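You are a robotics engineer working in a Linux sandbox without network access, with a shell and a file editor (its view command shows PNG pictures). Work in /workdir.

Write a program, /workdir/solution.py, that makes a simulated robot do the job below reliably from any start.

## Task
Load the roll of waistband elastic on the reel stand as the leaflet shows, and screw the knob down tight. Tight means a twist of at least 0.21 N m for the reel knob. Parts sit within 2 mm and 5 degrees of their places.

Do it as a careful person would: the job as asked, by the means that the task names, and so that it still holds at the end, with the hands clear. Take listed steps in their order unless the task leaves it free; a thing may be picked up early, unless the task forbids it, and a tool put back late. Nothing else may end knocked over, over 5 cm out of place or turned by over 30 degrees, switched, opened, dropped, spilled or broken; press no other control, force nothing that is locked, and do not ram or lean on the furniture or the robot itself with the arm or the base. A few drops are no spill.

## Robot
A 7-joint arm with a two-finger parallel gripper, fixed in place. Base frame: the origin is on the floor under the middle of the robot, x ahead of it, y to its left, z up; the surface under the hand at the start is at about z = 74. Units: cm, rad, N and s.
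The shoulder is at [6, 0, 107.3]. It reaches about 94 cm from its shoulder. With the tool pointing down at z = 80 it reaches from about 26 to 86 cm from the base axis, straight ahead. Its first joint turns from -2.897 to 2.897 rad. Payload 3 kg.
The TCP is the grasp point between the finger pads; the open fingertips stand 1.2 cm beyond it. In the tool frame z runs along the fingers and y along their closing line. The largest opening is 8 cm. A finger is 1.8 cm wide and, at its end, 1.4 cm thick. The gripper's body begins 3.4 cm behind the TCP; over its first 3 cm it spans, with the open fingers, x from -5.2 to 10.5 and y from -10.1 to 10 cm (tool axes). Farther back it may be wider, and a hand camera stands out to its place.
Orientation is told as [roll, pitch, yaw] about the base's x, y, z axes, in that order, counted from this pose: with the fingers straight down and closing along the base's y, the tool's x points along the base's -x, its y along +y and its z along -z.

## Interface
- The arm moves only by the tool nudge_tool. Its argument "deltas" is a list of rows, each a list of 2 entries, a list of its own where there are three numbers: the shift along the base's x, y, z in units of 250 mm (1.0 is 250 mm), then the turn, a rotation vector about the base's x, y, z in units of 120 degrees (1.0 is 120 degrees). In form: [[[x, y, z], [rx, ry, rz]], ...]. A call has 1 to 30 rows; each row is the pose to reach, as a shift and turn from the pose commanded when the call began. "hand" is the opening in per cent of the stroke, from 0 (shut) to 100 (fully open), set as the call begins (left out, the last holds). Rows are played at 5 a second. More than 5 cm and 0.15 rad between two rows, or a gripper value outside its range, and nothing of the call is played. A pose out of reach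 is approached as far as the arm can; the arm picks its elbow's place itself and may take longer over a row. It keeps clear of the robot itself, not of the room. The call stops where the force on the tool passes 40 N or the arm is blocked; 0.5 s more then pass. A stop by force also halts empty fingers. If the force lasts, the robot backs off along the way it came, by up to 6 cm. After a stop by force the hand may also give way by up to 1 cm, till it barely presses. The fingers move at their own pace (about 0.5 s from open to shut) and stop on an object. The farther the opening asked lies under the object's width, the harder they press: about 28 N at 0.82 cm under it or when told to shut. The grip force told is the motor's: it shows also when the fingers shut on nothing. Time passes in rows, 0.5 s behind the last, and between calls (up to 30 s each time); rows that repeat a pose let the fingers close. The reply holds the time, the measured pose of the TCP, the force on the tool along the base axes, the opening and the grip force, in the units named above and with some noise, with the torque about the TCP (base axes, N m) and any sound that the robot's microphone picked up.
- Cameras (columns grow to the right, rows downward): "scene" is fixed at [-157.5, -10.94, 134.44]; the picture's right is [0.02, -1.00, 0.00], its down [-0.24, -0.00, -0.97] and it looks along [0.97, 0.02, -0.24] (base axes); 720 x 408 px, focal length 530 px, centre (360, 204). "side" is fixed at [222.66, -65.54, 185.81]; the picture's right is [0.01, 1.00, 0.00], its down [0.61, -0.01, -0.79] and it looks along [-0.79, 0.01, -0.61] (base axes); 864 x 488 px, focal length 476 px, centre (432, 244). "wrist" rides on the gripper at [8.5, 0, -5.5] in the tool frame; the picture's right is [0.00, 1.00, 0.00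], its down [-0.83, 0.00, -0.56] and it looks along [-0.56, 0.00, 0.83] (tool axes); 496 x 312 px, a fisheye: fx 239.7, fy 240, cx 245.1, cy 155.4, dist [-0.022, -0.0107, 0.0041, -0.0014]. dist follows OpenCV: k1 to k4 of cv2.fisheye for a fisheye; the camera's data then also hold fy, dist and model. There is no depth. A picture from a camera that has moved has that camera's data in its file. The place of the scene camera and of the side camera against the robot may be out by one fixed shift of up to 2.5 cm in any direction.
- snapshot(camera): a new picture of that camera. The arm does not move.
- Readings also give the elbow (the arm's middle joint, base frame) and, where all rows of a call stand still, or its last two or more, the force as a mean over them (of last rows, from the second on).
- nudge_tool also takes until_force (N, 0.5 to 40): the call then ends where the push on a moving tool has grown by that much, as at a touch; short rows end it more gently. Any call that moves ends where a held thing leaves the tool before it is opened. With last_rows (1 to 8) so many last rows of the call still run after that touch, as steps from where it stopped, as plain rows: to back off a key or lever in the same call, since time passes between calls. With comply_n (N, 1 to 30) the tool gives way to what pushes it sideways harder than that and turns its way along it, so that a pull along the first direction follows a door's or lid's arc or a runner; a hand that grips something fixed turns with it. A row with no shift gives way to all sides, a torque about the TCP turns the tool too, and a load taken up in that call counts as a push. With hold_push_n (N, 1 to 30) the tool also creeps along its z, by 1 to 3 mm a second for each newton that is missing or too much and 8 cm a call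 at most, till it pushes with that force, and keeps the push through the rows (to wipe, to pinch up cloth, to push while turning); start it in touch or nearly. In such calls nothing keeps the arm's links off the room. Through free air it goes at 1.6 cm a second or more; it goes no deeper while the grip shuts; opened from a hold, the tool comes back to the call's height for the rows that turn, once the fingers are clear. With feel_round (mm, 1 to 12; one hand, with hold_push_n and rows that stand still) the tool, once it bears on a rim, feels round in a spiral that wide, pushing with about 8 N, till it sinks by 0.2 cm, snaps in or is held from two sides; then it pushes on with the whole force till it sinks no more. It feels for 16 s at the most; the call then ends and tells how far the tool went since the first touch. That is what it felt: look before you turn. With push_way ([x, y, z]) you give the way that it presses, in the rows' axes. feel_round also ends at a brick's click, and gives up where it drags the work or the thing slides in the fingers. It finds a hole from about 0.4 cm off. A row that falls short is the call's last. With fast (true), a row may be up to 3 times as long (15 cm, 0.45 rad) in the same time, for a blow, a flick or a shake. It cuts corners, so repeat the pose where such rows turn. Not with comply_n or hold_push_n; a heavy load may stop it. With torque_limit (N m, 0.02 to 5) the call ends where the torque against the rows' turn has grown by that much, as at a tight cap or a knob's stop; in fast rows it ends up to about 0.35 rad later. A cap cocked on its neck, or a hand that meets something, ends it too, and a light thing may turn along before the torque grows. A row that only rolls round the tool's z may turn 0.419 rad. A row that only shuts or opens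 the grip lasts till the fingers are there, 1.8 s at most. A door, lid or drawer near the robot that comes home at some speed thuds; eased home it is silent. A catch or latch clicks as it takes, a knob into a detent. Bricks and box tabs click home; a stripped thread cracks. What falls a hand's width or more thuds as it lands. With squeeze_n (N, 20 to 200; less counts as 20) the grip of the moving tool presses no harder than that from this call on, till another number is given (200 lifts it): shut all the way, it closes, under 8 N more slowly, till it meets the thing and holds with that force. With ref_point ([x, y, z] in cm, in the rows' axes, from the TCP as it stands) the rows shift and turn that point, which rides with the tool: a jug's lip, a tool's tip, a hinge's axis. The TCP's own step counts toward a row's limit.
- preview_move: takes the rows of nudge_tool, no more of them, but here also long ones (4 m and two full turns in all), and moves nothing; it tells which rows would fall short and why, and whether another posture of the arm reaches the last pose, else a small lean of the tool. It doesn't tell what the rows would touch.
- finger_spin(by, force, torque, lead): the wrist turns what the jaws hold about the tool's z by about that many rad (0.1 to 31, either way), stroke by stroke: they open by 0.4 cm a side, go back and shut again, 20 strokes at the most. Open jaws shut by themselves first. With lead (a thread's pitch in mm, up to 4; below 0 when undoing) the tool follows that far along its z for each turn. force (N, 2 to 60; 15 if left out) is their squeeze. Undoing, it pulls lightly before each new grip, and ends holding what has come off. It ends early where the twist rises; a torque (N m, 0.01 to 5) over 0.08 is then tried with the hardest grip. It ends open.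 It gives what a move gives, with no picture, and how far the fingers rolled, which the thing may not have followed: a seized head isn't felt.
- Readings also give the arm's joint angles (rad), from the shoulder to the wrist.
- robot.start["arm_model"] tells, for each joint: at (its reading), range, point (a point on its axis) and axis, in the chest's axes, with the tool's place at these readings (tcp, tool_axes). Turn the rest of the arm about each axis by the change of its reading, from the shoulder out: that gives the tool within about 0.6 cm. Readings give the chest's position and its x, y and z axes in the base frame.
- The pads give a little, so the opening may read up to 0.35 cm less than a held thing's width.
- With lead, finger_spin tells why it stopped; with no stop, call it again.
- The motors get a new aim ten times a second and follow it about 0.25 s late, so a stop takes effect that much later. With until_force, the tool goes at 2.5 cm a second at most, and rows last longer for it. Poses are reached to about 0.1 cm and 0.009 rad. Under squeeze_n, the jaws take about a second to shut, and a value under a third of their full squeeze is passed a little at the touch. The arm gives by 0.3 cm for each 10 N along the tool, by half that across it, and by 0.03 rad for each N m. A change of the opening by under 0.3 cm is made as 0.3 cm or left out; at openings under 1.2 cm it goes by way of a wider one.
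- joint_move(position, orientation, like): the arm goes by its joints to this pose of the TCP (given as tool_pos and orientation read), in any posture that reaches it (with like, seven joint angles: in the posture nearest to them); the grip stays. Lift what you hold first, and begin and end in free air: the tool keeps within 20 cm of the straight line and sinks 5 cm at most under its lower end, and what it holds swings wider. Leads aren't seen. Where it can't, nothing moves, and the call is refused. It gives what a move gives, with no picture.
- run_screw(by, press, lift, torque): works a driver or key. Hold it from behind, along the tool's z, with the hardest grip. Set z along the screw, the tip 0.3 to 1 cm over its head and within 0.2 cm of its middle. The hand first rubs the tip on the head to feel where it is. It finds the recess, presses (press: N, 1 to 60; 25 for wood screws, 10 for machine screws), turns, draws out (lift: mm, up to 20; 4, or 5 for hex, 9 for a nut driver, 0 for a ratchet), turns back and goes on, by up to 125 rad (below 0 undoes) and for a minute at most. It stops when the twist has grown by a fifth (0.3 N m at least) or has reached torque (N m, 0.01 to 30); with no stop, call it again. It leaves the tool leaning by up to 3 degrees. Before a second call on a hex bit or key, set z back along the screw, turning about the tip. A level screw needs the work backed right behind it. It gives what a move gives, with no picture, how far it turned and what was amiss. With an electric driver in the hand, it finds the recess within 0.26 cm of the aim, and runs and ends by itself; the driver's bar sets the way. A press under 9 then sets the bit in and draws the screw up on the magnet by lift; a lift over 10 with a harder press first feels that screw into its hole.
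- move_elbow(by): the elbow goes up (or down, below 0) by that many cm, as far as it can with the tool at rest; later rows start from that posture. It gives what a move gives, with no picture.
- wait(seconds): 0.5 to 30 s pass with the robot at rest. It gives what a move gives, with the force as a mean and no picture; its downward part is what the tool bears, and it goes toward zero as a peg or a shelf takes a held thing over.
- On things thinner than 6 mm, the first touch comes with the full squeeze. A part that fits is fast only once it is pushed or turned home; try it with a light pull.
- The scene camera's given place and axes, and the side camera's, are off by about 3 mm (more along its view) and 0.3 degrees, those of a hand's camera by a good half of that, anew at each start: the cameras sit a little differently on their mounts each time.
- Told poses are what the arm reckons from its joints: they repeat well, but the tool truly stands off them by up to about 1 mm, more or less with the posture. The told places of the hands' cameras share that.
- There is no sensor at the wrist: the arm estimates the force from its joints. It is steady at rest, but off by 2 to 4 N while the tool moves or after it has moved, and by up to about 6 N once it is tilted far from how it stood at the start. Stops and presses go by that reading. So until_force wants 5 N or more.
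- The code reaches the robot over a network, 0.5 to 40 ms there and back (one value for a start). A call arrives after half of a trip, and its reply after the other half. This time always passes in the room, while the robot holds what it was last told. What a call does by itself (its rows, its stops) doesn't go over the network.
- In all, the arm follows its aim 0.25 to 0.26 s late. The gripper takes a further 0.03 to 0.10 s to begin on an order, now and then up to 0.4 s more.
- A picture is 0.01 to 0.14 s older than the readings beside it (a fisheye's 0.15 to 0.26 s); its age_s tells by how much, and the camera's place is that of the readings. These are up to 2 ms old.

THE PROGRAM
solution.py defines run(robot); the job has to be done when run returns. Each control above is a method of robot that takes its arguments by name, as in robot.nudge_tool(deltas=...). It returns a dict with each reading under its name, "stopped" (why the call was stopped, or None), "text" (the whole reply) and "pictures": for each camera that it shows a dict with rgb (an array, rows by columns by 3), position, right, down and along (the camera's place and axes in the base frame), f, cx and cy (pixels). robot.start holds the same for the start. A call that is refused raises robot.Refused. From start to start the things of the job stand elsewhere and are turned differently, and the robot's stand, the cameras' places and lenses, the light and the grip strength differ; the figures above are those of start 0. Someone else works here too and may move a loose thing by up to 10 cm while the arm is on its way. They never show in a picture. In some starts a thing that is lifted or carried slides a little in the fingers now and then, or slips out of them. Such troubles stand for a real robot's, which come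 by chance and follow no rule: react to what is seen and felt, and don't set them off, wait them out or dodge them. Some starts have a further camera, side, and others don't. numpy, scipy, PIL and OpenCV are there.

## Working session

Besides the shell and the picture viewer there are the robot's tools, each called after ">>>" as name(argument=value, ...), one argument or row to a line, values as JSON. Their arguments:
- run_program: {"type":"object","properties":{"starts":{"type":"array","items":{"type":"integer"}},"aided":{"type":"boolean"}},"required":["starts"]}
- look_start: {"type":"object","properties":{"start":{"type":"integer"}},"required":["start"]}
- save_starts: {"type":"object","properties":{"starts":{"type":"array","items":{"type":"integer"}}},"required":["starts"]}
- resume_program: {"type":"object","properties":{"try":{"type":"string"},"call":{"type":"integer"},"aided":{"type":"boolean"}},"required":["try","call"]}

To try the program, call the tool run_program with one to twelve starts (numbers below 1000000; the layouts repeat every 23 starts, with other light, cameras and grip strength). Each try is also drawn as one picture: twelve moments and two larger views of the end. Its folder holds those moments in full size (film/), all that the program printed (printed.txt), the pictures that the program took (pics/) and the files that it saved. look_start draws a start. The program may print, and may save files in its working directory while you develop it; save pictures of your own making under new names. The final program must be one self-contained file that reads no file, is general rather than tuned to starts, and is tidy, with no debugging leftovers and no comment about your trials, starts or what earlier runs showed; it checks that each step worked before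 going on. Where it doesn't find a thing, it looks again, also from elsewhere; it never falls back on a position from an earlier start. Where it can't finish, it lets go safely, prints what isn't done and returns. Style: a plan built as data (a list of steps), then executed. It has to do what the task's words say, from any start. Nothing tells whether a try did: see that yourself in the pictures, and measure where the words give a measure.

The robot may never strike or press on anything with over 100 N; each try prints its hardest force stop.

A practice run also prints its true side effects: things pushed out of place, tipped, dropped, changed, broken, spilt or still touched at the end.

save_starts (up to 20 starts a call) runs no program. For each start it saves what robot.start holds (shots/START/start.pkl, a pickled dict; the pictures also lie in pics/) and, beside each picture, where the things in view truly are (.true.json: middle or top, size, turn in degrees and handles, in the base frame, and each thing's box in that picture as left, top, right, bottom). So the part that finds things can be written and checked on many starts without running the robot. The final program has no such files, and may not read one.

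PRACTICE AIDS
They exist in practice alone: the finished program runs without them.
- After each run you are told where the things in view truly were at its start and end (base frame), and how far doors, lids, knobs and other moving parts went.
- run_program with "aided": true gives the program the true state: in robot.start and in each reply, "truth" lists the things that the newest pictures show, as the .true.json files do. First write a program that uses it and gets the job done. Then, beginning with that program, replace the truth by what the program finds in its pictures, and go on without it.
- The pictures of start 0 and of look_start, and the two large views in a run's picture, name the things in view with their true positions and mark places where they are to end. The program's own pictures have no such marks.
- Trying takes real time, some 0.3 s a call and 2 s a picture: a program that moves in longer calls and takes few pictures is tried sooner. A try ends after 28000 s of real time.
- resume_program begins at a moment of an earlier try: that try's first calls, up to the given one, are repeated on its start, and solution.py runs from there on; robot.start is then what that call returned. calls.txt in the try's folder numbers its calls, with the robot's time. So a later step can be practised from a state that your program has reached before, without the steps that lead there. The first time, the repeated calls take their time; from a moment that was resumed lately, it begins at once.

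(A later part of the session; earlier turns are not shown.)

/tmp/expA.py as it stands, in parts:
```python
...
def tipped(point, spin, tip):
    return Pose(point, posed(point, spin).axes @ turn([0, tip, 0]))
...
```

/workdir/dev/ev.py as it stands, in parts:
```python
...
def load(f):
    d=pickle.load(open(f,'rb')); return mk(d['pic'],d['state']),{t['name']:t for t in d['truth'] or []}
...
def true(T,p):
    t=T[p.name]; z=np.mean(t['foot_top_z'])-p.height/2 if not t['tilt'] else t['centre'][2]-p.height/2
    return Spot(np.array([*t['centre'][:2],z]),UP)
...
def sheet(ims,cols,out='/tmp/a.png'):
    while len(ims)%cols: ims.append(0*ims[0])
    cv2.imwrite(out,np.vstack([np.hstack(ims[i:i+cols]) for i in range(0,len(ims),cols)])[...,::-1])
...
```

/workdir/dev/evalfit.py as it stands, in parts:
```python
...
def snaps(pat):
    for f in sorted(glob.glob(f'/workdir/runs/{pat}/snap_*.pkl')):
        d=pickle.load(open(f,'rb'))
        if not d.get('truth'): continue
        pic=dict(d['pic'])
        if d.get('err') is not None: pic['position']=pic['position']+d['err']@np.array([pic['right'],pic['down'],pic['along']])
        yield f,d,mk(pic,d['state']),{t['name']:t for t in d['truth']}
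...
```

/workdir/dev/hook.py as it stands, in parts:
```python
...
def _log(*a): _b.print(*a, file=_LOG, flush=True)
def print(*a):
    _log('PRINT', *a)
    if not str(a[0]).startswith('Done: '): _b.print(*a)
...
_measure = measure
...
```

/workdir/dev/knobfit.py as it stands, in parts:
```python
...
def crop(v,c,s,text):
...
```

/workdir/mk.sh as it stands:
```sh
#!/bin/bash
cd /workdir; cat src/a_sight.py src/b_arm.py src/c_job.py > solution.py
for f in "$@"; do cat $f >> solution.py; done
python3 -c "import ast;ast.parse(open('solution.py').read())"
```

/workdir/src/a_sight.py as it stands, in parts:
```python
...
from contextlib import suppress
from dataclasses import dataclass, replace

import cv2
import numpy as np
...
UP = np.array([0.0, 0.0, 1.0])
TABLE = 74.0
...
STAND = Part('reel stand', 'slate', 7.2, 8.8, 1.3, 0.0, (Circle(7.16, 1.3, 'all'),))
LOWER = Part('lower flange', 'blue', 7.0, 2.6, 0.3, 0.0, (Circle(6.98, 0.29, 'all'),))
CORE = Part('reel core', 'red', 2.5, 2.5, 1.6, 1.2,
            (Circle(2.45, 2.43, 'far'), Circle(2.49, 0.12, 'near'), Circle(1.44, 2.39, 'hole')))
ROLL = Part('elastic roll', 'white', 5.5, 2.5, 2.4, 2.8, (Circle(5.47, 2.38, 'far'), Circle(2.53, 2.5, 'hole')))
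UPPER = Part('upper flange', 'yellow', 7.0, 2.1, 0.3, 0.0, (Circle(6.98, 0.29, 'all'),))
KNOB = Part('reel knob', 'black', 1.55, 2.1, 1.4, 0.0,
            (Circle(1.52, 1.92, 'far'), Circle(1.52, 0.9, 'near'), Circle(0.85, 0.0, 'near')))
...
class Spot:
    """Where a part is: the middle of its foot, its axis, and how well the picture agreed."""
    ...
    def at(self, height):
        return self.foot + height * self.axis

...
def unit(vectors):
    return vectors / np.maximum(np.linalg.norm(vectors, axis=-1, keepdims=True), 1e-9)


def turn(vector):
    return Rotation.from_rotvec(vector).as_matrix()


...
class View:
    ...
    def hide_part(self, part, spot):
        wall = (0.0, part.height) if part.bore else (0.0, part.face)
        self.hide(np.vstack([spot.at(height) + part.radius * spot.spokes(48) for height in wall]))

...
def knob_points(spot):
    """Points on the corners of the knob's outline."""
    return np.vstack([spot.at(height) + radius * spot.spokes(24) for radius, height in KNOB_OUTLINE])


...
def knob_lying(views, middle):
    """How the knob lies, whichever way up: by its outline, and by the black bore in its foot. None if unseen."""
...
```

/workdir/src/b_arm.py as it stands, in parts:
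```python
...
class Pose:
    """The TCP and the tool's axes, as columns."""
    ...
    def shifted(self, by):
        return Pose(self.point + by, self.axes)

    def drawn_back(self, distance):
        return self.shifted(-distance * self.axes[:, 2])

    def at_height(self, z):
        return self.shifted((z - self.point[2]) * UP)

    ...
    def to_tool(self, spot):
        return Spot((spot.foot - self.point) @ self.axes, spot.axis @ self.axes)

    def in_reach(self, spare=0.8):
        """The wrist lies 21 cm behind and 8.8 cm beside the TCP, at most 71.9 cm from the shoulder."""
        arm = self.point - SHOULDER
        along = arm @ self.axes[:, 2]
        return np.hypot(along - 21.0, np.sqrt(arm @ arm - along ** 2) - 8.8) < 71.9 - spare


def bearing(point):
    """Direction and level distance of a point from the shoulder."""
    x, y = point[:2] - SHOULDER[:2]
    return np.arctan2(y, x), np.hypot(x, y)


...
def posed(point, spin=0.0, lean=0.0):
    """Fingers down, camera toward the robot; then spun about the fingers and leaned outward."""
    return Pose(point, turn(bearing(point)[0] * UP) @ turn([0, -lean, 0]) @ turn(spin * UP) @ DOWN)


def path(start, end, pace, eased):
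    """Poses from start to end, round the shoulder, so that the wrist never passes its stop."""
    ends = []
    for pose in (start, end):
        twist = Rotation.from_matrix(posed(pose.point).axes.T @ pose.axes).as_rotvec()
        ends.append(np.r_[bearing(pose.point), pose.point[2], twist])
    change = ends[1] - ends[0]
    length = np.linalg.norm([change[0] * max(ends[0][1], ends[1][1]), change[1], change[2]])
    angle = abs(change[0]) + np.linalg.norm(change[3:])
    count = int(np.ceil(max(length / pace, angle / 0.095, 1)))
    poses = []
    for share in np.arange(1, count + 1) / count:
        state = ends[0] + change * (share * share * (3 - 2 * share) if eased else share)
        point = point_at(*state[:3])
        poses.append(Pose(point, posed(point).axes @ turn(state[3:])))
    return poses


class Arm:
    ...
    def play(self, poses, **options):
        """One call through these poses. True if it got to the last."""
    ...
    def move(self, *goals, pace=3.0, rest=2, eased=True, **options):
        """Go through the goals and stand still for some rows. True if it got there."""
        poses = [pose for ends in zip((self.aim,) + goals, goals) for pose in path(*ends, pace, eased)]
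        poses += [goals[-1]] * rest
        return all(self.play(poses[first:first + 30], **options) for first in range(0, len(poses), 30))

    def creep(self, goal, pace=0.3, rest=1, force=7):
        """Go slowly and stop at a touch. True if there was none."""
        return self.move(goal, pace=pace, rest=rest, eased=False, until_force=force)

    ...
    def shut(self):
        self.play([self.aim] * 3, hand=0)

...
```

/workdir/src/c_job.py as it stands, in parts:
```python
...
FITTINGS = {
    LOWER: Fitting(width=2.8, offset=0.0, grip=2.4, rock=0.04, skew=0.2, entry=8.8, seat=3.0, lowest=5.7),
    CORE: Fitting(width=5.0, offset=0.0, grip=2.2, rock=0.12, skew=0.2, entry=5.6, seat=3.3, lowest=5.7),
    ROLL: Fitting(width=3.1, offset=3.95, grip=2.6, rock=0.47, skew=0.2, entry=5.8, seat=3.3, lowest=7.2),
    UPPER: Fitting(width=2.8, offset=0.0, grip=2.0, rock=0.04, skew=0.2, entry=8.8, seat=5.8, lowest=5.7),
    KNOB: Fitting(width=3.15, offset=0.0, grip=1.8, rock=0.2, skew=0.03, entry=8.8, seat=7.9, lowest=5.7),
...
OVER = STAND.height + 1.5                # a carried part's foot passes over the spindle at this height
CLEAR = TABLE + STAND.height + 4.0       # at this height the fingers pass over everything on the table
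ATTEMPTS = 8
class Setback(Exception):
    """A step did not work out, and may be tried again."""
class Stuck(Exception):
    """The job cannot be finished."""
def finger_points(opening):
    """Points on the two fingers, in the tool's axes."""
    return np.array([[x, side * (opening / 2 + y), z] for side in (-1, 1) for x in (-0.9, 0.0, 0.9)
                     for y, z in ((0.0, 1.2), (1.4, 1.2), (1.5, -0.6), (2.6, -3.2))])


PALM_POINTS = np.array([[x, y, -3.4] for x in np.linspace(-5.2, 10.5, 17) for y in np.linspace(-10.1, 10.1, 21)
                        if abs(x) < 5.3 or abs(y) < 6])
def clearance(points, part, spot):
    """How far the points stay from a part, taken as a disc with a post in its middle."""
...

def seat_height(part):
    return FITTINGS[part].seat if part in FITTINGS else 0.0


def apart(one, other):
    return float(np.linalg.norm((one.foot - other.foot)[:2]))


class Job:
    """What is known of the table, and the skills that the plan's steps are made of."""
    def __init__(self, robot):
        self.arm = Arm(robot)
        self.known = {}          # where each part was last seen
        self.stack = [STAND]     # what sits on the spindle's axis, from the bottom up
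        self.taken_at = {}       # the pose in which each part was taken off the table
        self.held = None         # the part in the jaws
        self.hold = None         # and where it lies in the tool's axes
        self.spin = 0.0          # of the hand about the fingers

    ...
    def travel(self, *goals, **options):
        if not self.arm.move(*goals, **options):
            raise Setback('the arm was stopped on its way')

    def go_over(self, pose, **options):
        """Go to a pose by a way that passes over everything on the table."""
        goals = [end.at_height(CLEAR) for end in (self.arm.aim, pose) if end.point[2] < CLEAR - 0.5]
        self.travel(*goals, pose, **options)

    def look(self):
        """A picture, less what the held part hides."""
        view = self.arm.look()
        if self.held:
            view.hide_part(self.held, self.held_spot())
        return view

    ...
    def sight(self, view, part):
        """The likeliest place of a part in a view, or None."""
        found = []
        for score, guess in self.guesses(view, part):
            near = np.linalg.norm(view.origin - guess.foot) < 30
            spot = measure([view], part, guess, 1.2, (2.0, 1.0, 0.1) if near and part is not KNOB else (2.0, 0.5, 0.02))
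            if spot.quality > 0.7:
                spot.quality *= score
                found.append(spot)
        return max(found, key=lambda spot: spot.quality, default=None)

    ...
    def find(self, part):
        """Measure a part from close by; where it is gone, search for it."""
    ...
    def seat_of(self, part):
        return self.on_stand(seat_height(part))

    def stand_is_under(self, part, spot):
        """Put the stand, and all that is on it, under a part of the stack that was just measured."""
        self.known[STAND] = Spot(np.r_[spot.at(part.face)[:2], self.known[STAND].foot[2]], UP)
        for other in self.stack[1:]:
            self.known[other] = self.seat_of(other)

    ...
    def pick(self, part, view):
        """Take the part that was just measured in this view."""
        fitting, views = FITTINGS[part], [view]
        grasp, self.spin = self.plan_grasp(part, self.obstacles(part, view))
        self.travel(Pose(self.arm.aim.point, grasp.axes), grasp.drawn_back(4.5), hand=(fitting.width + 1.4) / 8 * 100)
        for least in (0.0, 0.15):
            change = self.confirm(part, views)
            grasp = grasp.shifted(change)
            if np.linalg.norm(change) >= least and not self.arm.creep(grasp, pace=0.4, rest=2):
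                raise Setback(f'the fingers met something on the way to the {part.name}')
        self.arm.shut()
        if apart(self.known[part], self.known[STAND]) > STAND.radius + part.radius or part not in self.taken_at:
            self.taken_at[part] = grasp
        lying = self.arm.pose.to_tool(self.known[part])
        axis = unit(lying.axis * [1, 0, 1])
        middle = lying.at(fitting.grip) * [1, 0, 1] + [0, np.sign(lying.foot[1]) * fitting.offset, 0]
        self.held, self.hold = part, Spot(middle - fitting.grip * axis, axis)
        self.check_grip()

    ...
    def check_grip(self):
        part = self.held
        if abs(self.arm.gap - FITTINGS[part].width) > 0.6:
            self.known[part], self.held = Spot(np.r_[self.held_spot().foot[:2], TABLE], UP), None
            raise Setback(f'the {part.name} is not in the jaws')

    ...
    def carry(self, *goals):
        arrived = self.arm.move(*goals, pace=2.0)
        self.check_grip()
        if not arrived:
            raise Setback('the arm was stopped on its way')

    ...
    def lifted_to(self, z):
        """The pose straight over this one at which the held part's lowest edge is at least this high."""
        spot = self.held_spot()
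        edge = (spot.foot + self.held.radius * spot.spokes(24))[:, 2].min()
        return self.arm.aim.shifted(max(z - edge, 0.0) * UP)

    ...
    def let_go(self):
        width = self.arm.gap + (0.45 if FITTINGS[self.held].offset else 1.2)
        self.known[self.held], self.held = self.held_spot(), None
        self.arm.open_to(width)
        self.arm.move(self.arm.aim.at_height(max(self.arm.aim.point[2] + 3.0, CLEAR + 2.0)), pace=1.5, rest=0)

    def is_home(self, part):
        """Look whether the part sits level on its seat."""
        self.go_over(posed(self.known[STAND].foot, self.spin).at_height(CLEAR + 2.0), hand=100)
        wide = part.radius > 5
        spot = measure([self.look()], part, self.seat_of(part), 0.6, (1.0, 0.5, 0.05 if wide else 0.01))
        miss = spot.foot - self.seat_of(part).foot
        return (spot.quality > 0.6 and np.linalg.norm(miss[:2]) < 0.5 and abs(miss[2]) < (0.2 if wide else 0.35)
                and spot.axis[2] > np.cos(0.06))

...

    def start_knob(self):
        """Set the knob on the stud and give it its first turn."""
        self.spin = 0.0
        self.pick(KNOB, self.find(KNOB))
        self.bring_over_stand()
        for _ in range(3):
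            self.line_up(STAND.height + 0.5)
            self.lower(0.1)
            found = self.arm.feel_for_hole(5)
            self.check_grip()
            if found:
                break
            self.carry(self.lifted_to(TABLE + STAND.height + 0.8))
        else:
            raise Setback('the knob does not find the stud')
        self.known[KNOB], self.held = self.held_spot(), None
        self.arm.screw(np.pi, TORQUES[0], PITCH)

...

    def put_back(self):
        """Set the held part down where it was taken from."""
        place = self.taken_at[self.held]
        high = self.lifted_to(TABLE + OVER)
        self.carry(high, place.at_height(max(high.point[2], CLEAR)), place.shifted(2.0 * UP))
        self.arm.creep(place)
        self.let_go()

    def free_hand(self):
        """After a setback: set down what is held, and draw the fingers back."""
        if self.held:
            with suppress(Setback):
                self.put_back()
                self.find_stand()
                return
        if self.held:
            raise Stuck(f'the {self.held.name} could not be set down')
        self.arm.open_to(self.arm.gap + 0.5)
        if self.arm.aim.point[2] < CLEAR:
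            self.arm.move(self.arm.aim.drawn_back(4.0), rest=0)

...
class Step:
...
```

View /tmp/a.png

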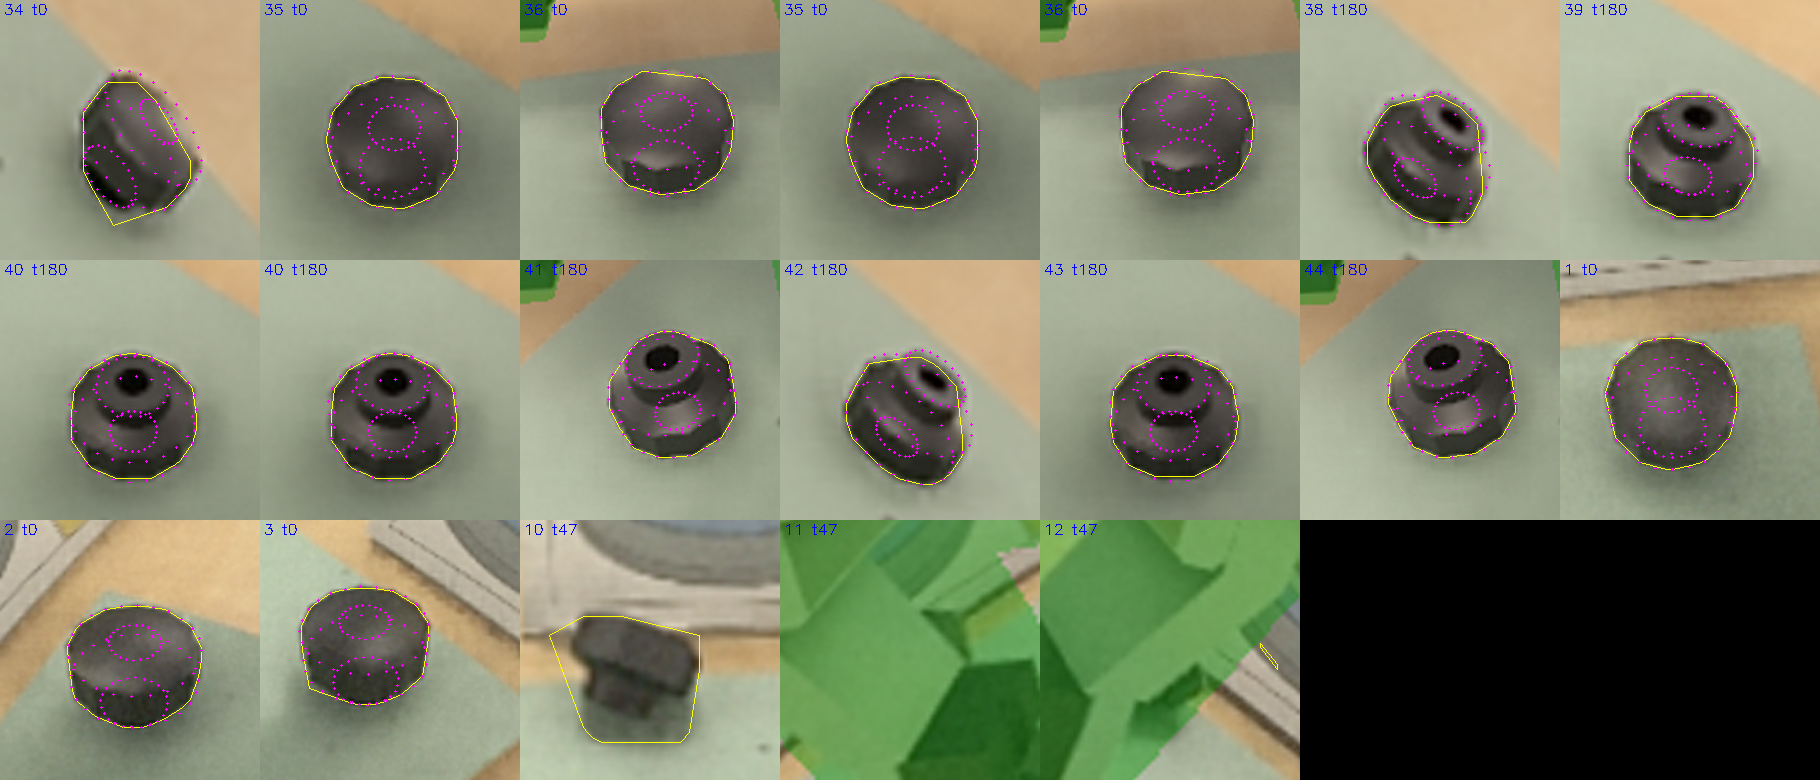

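```bash
cd /workdir && python3 - <<'E'
p='/workdir/src/b_arm.py'; s=open(p).read()
s=s.replace('''def path(start''','''def tipped(point, spin, tip):
    """Fingers down and spun; then tipped about the closing line, so that the camera rises."""
    return Pose(point, posed(point, spin).axes @ turn([0, tip, 0]))


def path(start''')
open(p,'w').write(s)
p='/workdir/src/c_job.py'; s=open(p).read()
s=s.replace('''        if abs(self.arm.gap - FITTINGS[part].width) > 0.6:
''','''        if not -1.3 < self.arm.gap - FITTINGS[part].width < 0.6:
''')
s=s.replace('''            if spot.quality > 0.7:
                spot.quality *= score''','''            if spot.quality > (0.3 if part is KNOB and part in self.taken_at else 0.7):
                spot.quality *= score''')
s=s.replace('''    def start_knob(self):
        """Set the knob on the stud and give it its first turn."""
        self.spin = 0.0
        self.pick(KNOB, self.find(KNOB))
''','''    def knob_pose(self, view):
        """Look at the knob, which this view shows, from two more sides. Gives how it lies."""
        views, over, middle = [view], self.arm.aim.point, self.known[KNOB].at(KNOB.face)
        for spin in (-1.5, 1.5):
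            pose = posed(over, spin)
            self.travel(pose.shifted(3.0 * pose.axes[:, 0]))
            views.append(self.look())
        if middle[2] < self.seat_of(UPPER).foot[2]:
            for view, part in product(views, self.stack):
                view.hide_part(part, self.seat_of(part))
        lying = knob_lying(views, middle)
        if not lying:
            raise Setback('it does not show how the knob lies')
        return lying

    def plan_righting(self, lying):
        """The grasp that has room and lets the hand turn the knob furthest toward upright."""
        fingers = finger_points(FITTINGS[KNOB].width + 1.4)
        floor = knob_points(lying)[:, 2].min()
        options = []
        for spin, tip in product(np.radians(np.arange(-100, 101, 5)), np.radians(np.arange(-25, 41, 5))):
            pose = tipped(lying.at(KNOB.face), spin, tip)
            hand = np.vstack([fingers, PALM_POINTS]) @ pose.axes.T
            pose = pose.at_height(max(pose.point[2], floor + 0.2 - hand[:len(fingers), 2].min()))
            room = min(clearance(pose.point + hand, part, self.seat_of(part)) for part in self.stack)
            axis = pose.to_tool(lying).axis
            left = abs(np.arctan2(axis[0], -axis[2]) - righting_tip(axis))
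            if pose.in_reach():
                options.append((4 * max(0.8 - room, 0) + left + 3 * abs(axis[1]) + 0.2 * abs(tip) + 0.05 * abs(spin), pose))
        if not options:
            raise Stuck('the reel knob is out of reach')
        return min(options, key=lambda option: option[0])[1]

    def right_knob(self, lying):
        """Take the knob as it lies, turn it toward upright, and set it down where a small part stood."""
        grasp = self.plan_righting(lying)
        self.go_over(grasp.drawn_back(4.5), hand=(FITTINGS[KNOB].width + 1.4) / 8 * 100)
        if not self.arm.creep(grasp, rest=2) and np.linalg.norm(self.arm.pose.point - grasp.point) > 0.6:
            raise Setback('the fingers met something on the way to the reel knob')
        self.arm.shut()
        self.held, self.hold = KNOB, self.arm.pose.to_tool(lying)
        self.check_grip()
        stand = self.known[STAND].foot
        place = max((pose.point - FITTINGS[part].grip * UP for part, pose in self.taken_at.items() if part.radius < 3),
                    key=lambda foot: min(np.linalg.norm(foot - stand), 18.0) - 0.1 * bearing(foot)[1])
        tip = righting_tip(self.hold.axis)
        pose = tipped(place, np.copysign(np.pi / 2, tip * (bearing(place)[0] - bearing(stand)[0])), tip)
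        lowest = (np.vstack([knob_points(self.hold), finger_points(self.arm.gap)]) @ pose.axes[2]).min()
        self.carry(grasp.drawn_back(4.5))
        self.set_down(pose.shifted((0.1 - lowest) * UP))

    def knob_in_the_open(self):
        """Find the knob. If it has fallen over or is too near the reel for the hand, stand it up in the open."""
        for _ in range(ATTEMPTS):
            self.spin = 0.0
            view = self.find(KNOB)
            crowded = apart(self.known[KNOB], self.known[STAND]) < 13.5
            if not crowded and KNOB not in self.taken_at:
                return view
            lying = self.knob_pose(view)
            if not crowded and lying.axis[2] > 0.9:
                return self.find(KNOB)
            self.right_knob(lying)
        raise Stuck('the knob cannot be stood up')

    def start_knob(self):
        """Set the knob on the stud and give it its first turn."""
        self.pick(KNOB, self.knob_in_the_open())
''')
s=s.replace('''    def put_back(self):
        """Set the held part down where it was taken from."""
        place = self.taken_at[self.held]
        high = self.lifted_to(TABLE + OVER)
        self.carry(high, place.at_height(max(high.point[2], CLEAR)), place.shifted(2.0 * UP))
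        self.arm.creep(place)
        self.let_go()

''','')
s=s.replace('''    def is_home(self, part):''','''    def set_down(self, pose):
        """Carry the held part over everything to this pose of the hand, and leave it there."""
        high = self.lifted_to(TABLE + OVER)
        self.carry(high, pose.at_height(max(high.point[2], CLEAR)), pose.shifted(1.5 * UP))
        self.arm.creep(pose)
        self.let_go()

    def is_home(self, part):''')
s=s.replace("                self.put_back()\n","                self.set_down(self.taken_at[self.held])\n")
s=s.replace('''def seat_height(part):''','''def righting_tip(axis):
    """How far to tip the hand to stand up a thing with this axis in the jaws, as far as the table leaves room."""
    return np.clip(np.arctan2(axis[0], -axis[2]), np.radians(-25), np.radians(50))


def seat_height(part):''')
s=s.replace('''        self.held, self.hold = KNOB, self.arm.pose.to_tool(lying)
        self.check_grip()
        stand = self.known[STAND].foot
        place = max((pose.point - FITTINGS[part].grip * UP for part, pose in self.taken_at.items() if part.radius < 3),
                    key=lambda foot: min(np.linalg.norm(foot - stand), 18.0) - 0.1 * bearing(foot)[1])
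''','''        self.held, self.hold = KNOB, self.arm.pose.to_tool(lying)
        self.taken_at.setdefault(KNOB, grasp)
        self.check_grip()
        stand = self.known[STAND].foot
        place = max(self.places, key=lambda foot: min(np.linalg.norm(foot - stand), 18.0) - 0.1 * bearing(foot)[1])
''')
s=s.replace('''        self.held = None         # the part in the jaws''','''        self.places = []         # where small parts stood: flat places to set the knob on
        self.held = None         # the part in the jaws''')
s=s.replace('''        if apart(self.known[part], self.known[STAND]) > STAND.radius + part.radius or part not in self.taken_at:
''','''        if part.radius < 3 and part not in self.taken_at:
            self.places.append(self.known[part].foot)
        if apart(self.known[part], self.known[STAND]) > STAND.radius + part.radius or part not in self.taken_at:
''')
open(p,'w').write(s)
p='/workdir/src/a_sight.py'; s=open(p).read()
s=s.replace("from dataclasses import dataclass, replace\n","from dataclasses import dataclass, replace\nfrom itertools import product\n")
open(p,'w').write(s)
E
grep -n "" runs/017_start1002/calls.txt | sed -n '60,92p' | cut -c1-140; grep -n "PRINT\|camera error" runs/017_start1002/log.txt; grep -B6 "PRINT Done: put the roll" runs/017_start1002/log.txt | cut -c1-200
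```

```text
60:60 86.5 s snapshot
61:61 89.9 s nudge_tool
62:62 89.9 s snapshot
63:63 91.4 s nudge_tool
64:64 95.7 s nudge_tool
65:65 95.7 s snapshot
66:66 98.2 s nudge_tool
67:67 98.2 s snapshot
68:68 100.6 s nudge_tool
69:69 100.6 s snapshot
70:70 101.7 s nudge_tool
71:71 103.4 s nudge_tool
72:72 105.1 s nudge_tool
73:73 105.1 s snapshot
74:74 109.5 s nudge_tool
75:75 109.5 s snapshot
76:76 111.2 s nudge_tool
77:77 111.2 s snapshot
78:78 114.6 s nudge_tool
79:79 114.6 s snapshot
80:80 116.0 s nudge_tool
81:81 120.7 s nudge_tool
82:82 120.7 s snapshot
83:83 121.9 s nudge_tool
84:84 121.9 s snapshot
85:85 123.1 s nudge_tool
86:86 123.1 s snapshot
87:87 124.3 s nudge_tool
88:88 124.3 s snapshot
89:89 127.9 s nudge_tool
90:90 127.9 s snapshot
91:91 128.9 s nudge_tool
92:92 130.4 s nudge_tool
15:PRINT Done: find the parts.
29:PRINT Done: check the hand camera.
34:PRINT Done: measure the stand.
72:PRINT Done: put the lower flange on the spindle.
87:PRINT Trying again: the reel core is no longer where it was.
131:PRINT Done: put the core over its hub.
168:PRINT Done: put the roll over the core.
212:PRINT Done: put the upper flange on.
271:PRINT Done: screw the knob down tight.
280:PRINT Done: take the hand clear and check the reel.
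281:camera error [ 0.21 -0.04  0.15]
   fit elastic roll <genexpr> 1 [ 64.6  -40.5   78.44] tilt [-0.02  0.1 ] q 0.80 moved [ 0.01 -0.01 -0.01] 
101.7 open_to<let_go<mount 1 {'hand': 45.63} [60.69, -38.93, 81.2] [0.271, -0.084, -1.925] F [0.4, 2.5, 1.6] Mz 0.08 gap 3.6  
103.4 let_go<mount<carry_out 6 {} [60.66, -38.89, 88.78] [0.269, -0.084, -1.925] F [0.5, 0.6, 0.1] Mz -0.13 gap 3.6  
105.1 travel<go_over<is_home 6 {'hand': 100} [64.66, -40.48, 88.81] [0.002, 0.002, -1.913] F [-1.0, 2.3, 1.1] Mz 0.02 gap 7.96  
snap 30 look<look<is_home
   fit elastic roll is_home 1 [ 64.61 -40.48  77.39] tilt [0.14 0.27] q 0.87 moved [-0.05 -0.    0.13] 
PRINT Done: put the roll over the core.
```

```bash
cd /workdir && cat > dev/exp_knob.py <<'E'


_lying = knob_lying
def knob_lying(views, middle):
    s = _lying(views, middle); t = _T.get('reel knob')
    _log('   LYING', s and (s.at(1.05).round(2), 'tilt %.0f' % np.degrees(np.arccos(s.axis[2])), 'az %.0f' % np.degrees(np.arctan2(s.axis[1], s.axis[0])), 'q %.2f' % s.quality), 'true', t and (t['centre'], t['tilt'], t['yaw']))
    return s
def _restore(self, err=(0.21, -0.04, 0.15)):
    self.arm.camera_error = np.array(err)
    P = lambda *a: np.array(a, float)
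    self.known = {STAND: Spot(P(64.72, -40.41, 73.96), UP), UPPER: Spot(P(70.5, -19.5, 74.8), UP), KNOB: Spot(P(55.3, -63.7, 74.8), UP)}
    self.stack = [STAND, LOWER, CORE, ROLL]; self.places = [P(53.8, -55.6, 74.8)]
    self.stand_is_under(STAND, self.known[STAND])
def _play(self):
    def show(tag):
        views = []
        for spin in (0.0, 1.5):
            self.travel(posed(self.known[STAND].foot, spin).at_height(CLEAR + 2), hand=100); views.append(self.look())
        out = {}
        for part in (CORE, ROLL, LOWER, STAND):
            s = _measure(views, part, self.seat_of(part), 0.8, (1.0, 0.003, 0.001)); out[part] = s
            for v in views:
                if part is not CORE: v.hide_part(part, s)
        _log('PLAY', tag, *['%s %s q%.2f' % (p.colour, np.round((s.foot - out[STAND].foot)[:2], 3).tolist(), s.quality) for p, s in out.items()])
        self.stand_is_under(LOWER, out[LOWER])
    show('as placed')
    for sign in (1, -1, 1, -1):
        c = self.known[STAND].foot; pose = posed(c).at_height(80.0); way = sign * pose.axes[:, 0]
        self.go_over(pose.shifted(7.2 * way).at_height(CLEAR), hand=0)
        self.travel(pose.shifted(7.2 * way))
        self.arm.move(pose.shifted(5.85 * way), pace=0.15, eased=False); self.arm.move(pose.shifted(7.2 * way), pace=0.4)
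        self.travel(self.arm.aim.at_height(CLEAR + 2)); show('pushed %s' % np.round(-way[:2], 2))
def _topple(self, spin, tip, toward, speed):
    self.pick(KNOB, self.knob_in_the_open())
    _log('PRINT upright and taken')
    stand = self.known[STAND].foot; home = self.places[-1]
    way = unit((stand - home) * [1, 1, 0])
    pose = tipped(stand - toward * way, spin, np.radians(tip)).at_height(79.6)
    self.carry(self.arm.aim.at_height(CLEAR), pose.shifted(-3 * way).at_height(CLEAR), pose.shifted(-3 * way))
    if not speed: self.carry(pose)
    self.known[KNOB], self.held = Spot(np.r_[pose.point[:2], TABLE], UP), None
    self.arm.play([pose.shifted(speed * k * way) for k in (0, 0.3)], hand=100)
    self.arm.move(self.arm.aim.at_height(CLEAR + 2))
    _log('PRINT toppled', spin, tip)
def _last(self): self.pick(KNOB, self.knob_in_the_open()); self.set_down(self.taken_at[KNOB])
PLAN = (Step('restore', _restore), Step('play', _play), Step('upper', Job.mount, (UPPER,))) + tuple(
    Step('topple', _topple, a) for a in ((-1.57, 55, 22, 0), (-0.8, 70, 20, 1), (0.6, 60, 21, 0), (-1.57, 75, 13, 1), (-1.57, 35, 12, 0), (-2.0, 75, 20, 1))) + (Step('last', _last),)
E
./mk.sh dev/hook.py dev/exp_knob.py
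```

```text
(no output)
```

>>> resume_program(
  try="017_start1002",
  call=72,
  aided=true,
)

```text
start 1002: the program ran to its end; ended at 572 s after 221 calls; force stops 0; side effects: none; picture: runs/018_start1002/film.png
truly, at the start (base frame, cm): reel stand middle [64.8, -40.4, 78.4], turned -168.0 degrees; lower flange middle [54.5, -19.5, 76.1], turned -90.0 degrees; reel core middle [53.8, -55.6, 76.0], turned -90.0 degrees; elastic roll middle [70.4, -61.1, 76.0], turned -58.0 degrees; upper flange middle [70.5, -19.5, 75.8], turned -90.0 degrees; reel knob middle [55.3, -63.7, 75.8], turned -53.0 degrees
truly, at the end (base frame, cm): reel stand middle [64.8, -40.4, 78.4], turned -168.0 degrees; lower flange middle [64.7, -40.4, 78.3], turned -102.0 degrees; reel core middle [64.6, -40.3, 78.5], turned -72.0 degrees; elastic roll middle [64.6, -40.3, 78.5], turned -49.0 degrees; upper flange middle [64.7, -40.4, 80.8], turned -108.0 degrees; reel knob middle [56.2, -64.1, 75.8], turned -52.0 degrees; flange board middle [62.5, -19.5, 74.4], turned -90.0 degrees; elastic board middle [61.3, -59.2, 74.4], turned -90.0 degrees; leaflet middle [89.5, -39.5, 87.3], turned -90.0 degrees
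Trying again: the arm was stopped on its way.
Trying again: the arm was stopped on its way.
Trying again: the arm was stopped on its way.
Trying again: the arm was stopped on its way.
Trying again: the arm was stopped on its way.
Trying again: the arm was stopped on its way.
Trying again: the arm was stopped on its way.
Trying again: the arm was stopped on its way.
Stopped: too many setbacks. Not done: topple; topple; topple; topple; topple; topple; last.
```

```bash
cd /workdir; grep -h "PLAY\|LYING" runs/018*/log.txt | cut -c1-220; grep -n "PRINT" runs/018*/log.txt | head -8; awk '/PRINT upright and taken/{n++} n==1' runs/018*/log.txt | head -12 | cut -c1-420
```

```text
PLAY as placed red [0.035, -0.022] q0.53 white [-0.135, -0.045] q0.95 blue [-0.045, -0.045] q0.90 slate [0.0, 0.0] q0.00
PLAY pushed [ 0.82 -0.57] red [0.149, -0.103] q0.67 white [0.231, -0.145] q0.97 blue [0.061, -0.032] q0.92 slate [0.0, 0.0] q0.90
PLAY pushed [-0.82  0.57] red [-0.17, 0.092] q0.57 white [-0.236, 0.13] q0.93 blue [-0.085, 0.046] q0.91 slate [0.0, 0.0] q0.00
PLAY pushed [ 0.82 -0.57] red [0.15, -0.091] q0.66 white [0.225, -0.138] q0.97 blue [0.064, -0.02] q0.94 slate [0.0, 0.0] q0.90
PLAY pushed [-0.82  0.57] red [-0.085, 0.104] q0.59 white [-0.25, 0.15] q0.94 blue [-0.082, 0.077] q0.94 slate [0.0, 0.0] q0.00
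   LYING (array([ 55.44, -63.66,  75.8 ]), 'tilt 3', 'az -170', 'q 0.08') true ([55.5, -63.6, 75.8], 0, -52.0)
   LYING (array([ 55.52, -63.71,  75.8 ]), 'tilt 1', 'az -180', 'q 0.00') true ([55.6, -63.6, 75.8], 0, -52.0)
   LYING (array([ 55.62, -63.75,  75.78]), 'tilt 2', 'az -180', 'q 0.04') true ([55.7, -63.7, 75.8], 0, -53.0)
   LYING (array([ 55.69, -63.85,  75.79]), 'tilt 3', 'az 141', 'q 0.13') true ([55.7, -63.8, 75.8], 0, -53.0)
   LYING (array([ 55.82, -63.9 ,  75.77]), 'tilt 2', 'az 165', 'q 0.11') true ([55.9, -63.8, 75.8], 0, -52.0)
   LYING (array([ 55.96, -64.02,  75.81]), 'tilt 1', 'az 176', 'q -0.05') true ([56.0, -64.0, 75.8], 0, -52.0)
   LYING (array([ 56.01, -64.15,  75.78]), 'tilt 3', 'az 155', 'q 0.07') true ([56.1, -64.1, 75.8], 0, -52.0)
10:PRINT Done: restore.
64:PRINT Done: play.
101:PRINT Done: upper.
119:PRINT upright and taken
122:PRINT Trying again: the arm was stopped on its way.
169:PRINT upright and taken
172:PRINT Trying again: the arm was stopped on its way.
220:PRINT upright and taken
PRINT upright and taken
223.3 carry<_topple<carry_out 24 {} [55.22, -63.76, 86.85] [0.089, 0.372, -2.267] F [-0.9, 0.5, -0.1] Mz -0.02 gap 3.06  {'out of reach, approached as far as the arm can': 'row 12 (row 12: the arm is stretched; short by 0.1 cm and 0.105 rad)'}
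      TRUE reel knob [55.5, -63.5, 86.2] tilt 23 yaw -54.0 [84.5, 87.9] in hand [ 0.12 -0.02  0.74]
PRINT Trying again: the arm was stopped on its way.
226.4 carry<set_down<free_hand 13 {} [55.37, -63.65, 78.03] [0.084, -0.017, -2.218] F [0.3, 2.8, 0.3] Mz 0.07 gap 3.06  
      TRUE reel knob [55.5, -63.6, 77.3] tilt 1 yaw -52.0 [76.2, 78.4] in hand [0.13 0.01 0.73]
228.2 creep<set_down<free_hand 6 {'until_force': 7} [55.39, -63.62, 76.6] [0.084, -0.017, -2.218] F [0.2, 2.2, 2.3] Mz 0.03 gap 3.06  
      TRUE reel knob [55.5, -63.6, 75.9] tilt 1 yaw -52.0 [74.8, 77.0] in hand [0.09 0.02 0.7 ]
229.1 open_to<let_go<set_down 1 {'hand': 53.25} [55.38, -63.62, 76.58] [0.084, -0.017, -2.218] F [0.2, 1.4, -0.3] Mz 0.1 gap 4.28  
232.1 let_go<set_down<free_hand 9 {} [55.27, -63.68, 88.68] [0.084, -0.016, -2.218] F [0.1, -0.2, 0.7] Mz 0.1 gap 4.28  
236.7 travel<go_over<close_look 20 {'hand': 100} [64.7, -40.32, 88.76] [0.0, -0.002, -0.602] F [1.0, 1.0, 0.9] Mz 0.07 gap 7.96  
snap 20 look<look<close_look
```

```bash
cd /workdir && python3 - <<'E'
import json,glob,numpy as np
for s in range(23):
    T={}
    for k in (s,s+23):
        for g in glob.glob(f'shots/{k}/pics/*.true.json'):
            for t in json.load(open(g))['things']: T.setdefault(t['name'],t)
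    r=lambda n: np.hypot(T[n]['centre'][0]-6,T[n]['centre'][1]) if n in T else np.nan
    def inside(p,b):
        if b not in T: return np.nan
        t=T[b]; a=np.radians(t['yaw']); d=np.array(p[:2])-t['centre'][:2]; u=np.array([[np.cos(a),np.sin(a)],[-np.sin(a),np.cos(a)]])@d
        return (np.array(t['size'][:2])/2-abs(u)).min()
    c=lambda n: np.array(T[n]['centre']) if n in T else np.full(3,np.nan)
    m=(c('lower flange')+c('upper flange'))/2
    print(s,'r stand %.0f core %.0f knob %.0f mid %.0f'%(r('reel stand'),r('reel core'),r('reel knob'),np.hypot(m[0]-6,m[1])),'| in: mid %.1f lower %.1f core %.1f knob %.1f'%(inside(m,'flange board'),inside(c('lower flange'),'flange board'),inside(c('reel core'),'elastic board'),inside(c('reel knob'),'elastic board')),'| from stand: mid %.0f core %.0f knob %.0f'%tuple(np.linalg.norm((p-c('reel stand'))[:2]) for p in (m,c('reel core'),c('reel knob'))))
E
awk '/PRINT Done: upper/{n++} n==1' runs/018*/log.txt | head -20 | cut -c1-200
```

```text
0 r stand 68 core 69 knob 75 mid 66 | in: mid nan lower nan core nan knob nan | from stand: mid 23 core 15 knob 23
1 r stand 72 core 75 knob 78 mid 71 | in: mid nan lower nan core nan knob nan | from stand: mid 23 core 15 knob 24
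2 r stand 63 core 67 knob 73 mid 62 | in: mid 8.5 lower 7.5 core nan knob nan | from stand: mid 21 core 17 knob 24
3 r stand 58 core 62 knob 66 mid 56 | in: mid 4.3 lower 0.1 core nan knob nan | from stand: mid 23 core 15 knob 24
4 r stand 66 core 67 knob 75 mid 55 | in: mid 2.8 lower 4.3 core nan knob nan | from stand: mid 24 core 19 knob 27
5 r stand 63 core 63 knob 68 mid 55 | in: mid nan lower nan core 5.0 knob 4.0 | from stand: mid 21 core 19 knob 26
6 r stand 72 core 72 knob 76 mid 68 | in: mid 8.5 lower 7.5 core nan knob nan | from stand: mid 21 core 18 knob 26
7 r stand 68 core 71 knob 76 mid 66 | in: mid 8.3 lower 4.7 core nan knob nan | from stand: mid 19 core 16 knob 24
8 r stand 67 core 70 knob 76 mid 58 | in: mid 8.5 lower 7.5 core nan knob nan | from stand: mid 20 core 19 knob 26
9 r stand 64 core 70 knob 76 mid 66 | in: mid 5.2 lower 1.8 core 5.0 knob 4.4 | from stand: mid 23 core 17 knob 18
10 r stand 77 core 71 knob 77 mid 71 | in: mid 7.9 lower 4.8 core nan knob nan | from stand: mid 21 core 19 knob 28
11 r stand 68 core 70 knob 75 mid 56 | in: mid 5.6 lower 2.8 core nan knob nan | from stand: mid 26 core 18 knob 24
12 r stand 63 core 64 knob 74 mid 56 | in: mid 4.5 lower 0.4 core nan knob nan | from stand: mid 23 core 17 knob 25
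13 r stand 71 core 73 knob 81 mid 60 | in: mid 8.5 lower 7.5 core nan knob nan | from stand: mid 21 core 19 knob 25
14 r stand 69 core 73 knob 80 mid 58 | in: mid 7.9 lower 3.8 core nan knob nan | from stand: mid 19 core 19 knob 27
15 r stand 62 core 71 knob 75 mid 56 | in: mid 2.5 lower -0.5 core nan knob nan | from stand: mid 24 core 17 knob 16
16 r stand 61 core 61 knob 65 mid 55 | in: mid 5.5 lower 0.4 core nan knob nan | from stand: mid 24 core 19 knob 26
17 r stand 63 core 66 knob 72 mid 55 | in: mid 5.5 lower 2.6 core nan knob nan | from stand: mid 23 core 18 knob 26
18 r stand 68 core 70 knob 76 mid 55 | in: mid 1.1 lower 1.4 core nan knob nan | from stand: mid 28 core 20 knob 27
19 r stand 58 core 63 knob 68 mid 55 | in: mid 4.5 lower 3.4 core 5.0 knob 4.0 | from stand: mid 25 core 16 knob 24
20 r stand 59 core 63 knob 68 mid 55 | in: mid 4.4 lower 0.3 core nan knob nan | from stand: mid 24 core 18 knob 26
21 r stand 60 core 63 knob 67 mid 54 | in: mid 1.5 lower 3.2 core nan knob nan | from stand: mid 29 core 16 knob 14
22 r stand 60 core 60 knob 64 mid 55 | in: mid 5.3 lower 2.2 core 3.0 knob 4.1 | from stand: mid 24 core 15 knob 25
PRINT Done: upper.
210.2 travel<go_over<close_look 11 {'hand': 100} [54.27, -62.51, 86.78] [0.0, 0.003, -0.909] F [1.9, 1.5, 1.2] Mz 0.08 gap 7.99  
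snap 17 look<look<close_look
   fit reel knob sight 1 [ 55.31 -63.78  74.74] tilt [-0.11  0.06] q 0.80 moved [0.24 0.02 0.34] err [ 0.01 -0.08 -0.06]
   fit reel knob sight 1 [ 66.3  -46.09  74.55] tilt [-0.14 -0.01] q 0.33 moved [-0.78 -0.29  0.15] err [11.   17.61 -0.25]
   fit reel knob sight 1 [ 65.52 -46.44  74.23] tilt [-0.08  0.1 ] q 0.34 moved [ 0.94  0.36 -0.17] err [10.22 17.26 -0.57]
   fit reel knob sight 1 [ 61.98 -47.05  74.39] tilt [0.   0.03] q 0.13 moved [ 0.4   0.5  -0.01] err [ 6.68 16.65 -0.41]
214.7 travel<pick<_topple 18 {'hand': 56.88} [55.03, -63.49, 81.05] [0.087, -0.022, -2.227] F [-0.3, 1.7, 1.6] Mz 0.16 gap 4.61  
      TRUE pulley board [82.0, -86.5, 58.6] tilt 0 yaw -90.0 [58.2, 59.0] 
snap 18 look<look<confirm
   fit reel knob confirm 1 [ 55.33 -63.76  74.83] tilt [-0.15  0.21] q 0.92 moved [0.01 0.02 0.09] err [ 0.02 -0.06  0.03]
   fit reel knob confirm 2 [ 55.3  -63.77  74.79] tilt [-0.08  0.09] q 0.84 moved [-0.01  0.01  0.05] err [-0.   -0.07 -0.01]
218.1 creep<pick<_topple 14 {'until_force': 7} [55.24, -63.79, 76.57] [0.087, -0.022, -2.227] F [-0.4, 1.7, 0.6] Mz 0.21 gap 4.61  
      TRUE cone board [49.0, -69.0, 36.3] tilt 0 yaw -90.0 [34.5, 38.1] 
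snap 19 look<look<confirm
   fit reel knob confirm 1 [ 55.41 -63.71  74.86] tilt [0.21 0.32] q 0.71 moved [0.11 0.06 0.07] err [ 0.11 -0.    0.06]
   fit reel knob confirm 3 [ 55.31 -63.78  74.79] tilt [-0.02  0.22] q 0.77 moved [ 0.01 -0.01  0.  ] err [ 0.01 -0.07 -0.01]
219.7 shut<pick<_topple 3 {'hand': 0} [55.23, -63.79, 76.6] [0.087, -0.022, -2.227] F [-0.5, 1.7, 0.7] Mz 0.21 gap 3.06  
PRINT upright and taken
223.3 carry<_topple<carry_out 24 {} [55.22, -63.76, 86.85] [0.089, 0.372, -2.267] F [-0.9, 0.5, -0.1] Mz -0.02 gap 3.06  {'out of reach, approached as far as the arm can': 'row 12 (row 12: the arm is 
```

```bash
cd /workdir && cat > dev/knobrun.py <<'E'
import sys; sys.path.insert(0,'/workdir/dev')
from knobfit import *
import a_sight
ims=[]; lo,hi=(int(sys.argv[2]),int(sys.argv[3])) if len(sys.argv)>2 else (0,8)
S=list(snaps(sys.argv[1])); n=0
for i,(f,d,v,T) in enumerate(S):
    if 'knob_pose' in d['who'] and 'knob_pose' not in S[i-1][1]['who']:
        n+=1
        if not lo<n<=hi: continue
        G=S[i-1:i+2]; TT={}
        for g in S[:i+2]: TT.update(g[3])
        k=TT['reel knob']; c=np.array(k['centre'])+[.2,-.2,.2]; V=[g[2] for g in G]
        if c[2]<79:
            for v in V:
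                for p in (STAND,LOWER,UPPER): v.hide_part(p,true(TT,p))
        s=knob_lying(V,c)
        print(n,f[-12:],k['tilt'],k['centre'],s and (s.at(1.05).round(2).tolist(),'tilt %.0f az %.0f q %.2f'%(np.degrees(np.arccos(s.axis[2])),np.degrees(np.arctan2(s.axis[1],s.axis[0])),s.quality)))
        ims+=[crop(v,c,s,'%d t%d'%(n,k['tilt'])) for v in V]
sheet(ims,6)
E
python3 dev/knobrun.py '018*' 0 2
```

```text
1 snap_022.pkl 0 [55.5, -63.6, 75.8] ([55.44, -63.66, 75.8], 'tilt 3 az -170 q 0.08')
2 snap_029.pkl 0 [55.6, -63.6, 75.8] ([55.52, -63.71, 75.79], 'tilt 2 az -175 q 0.00')
```

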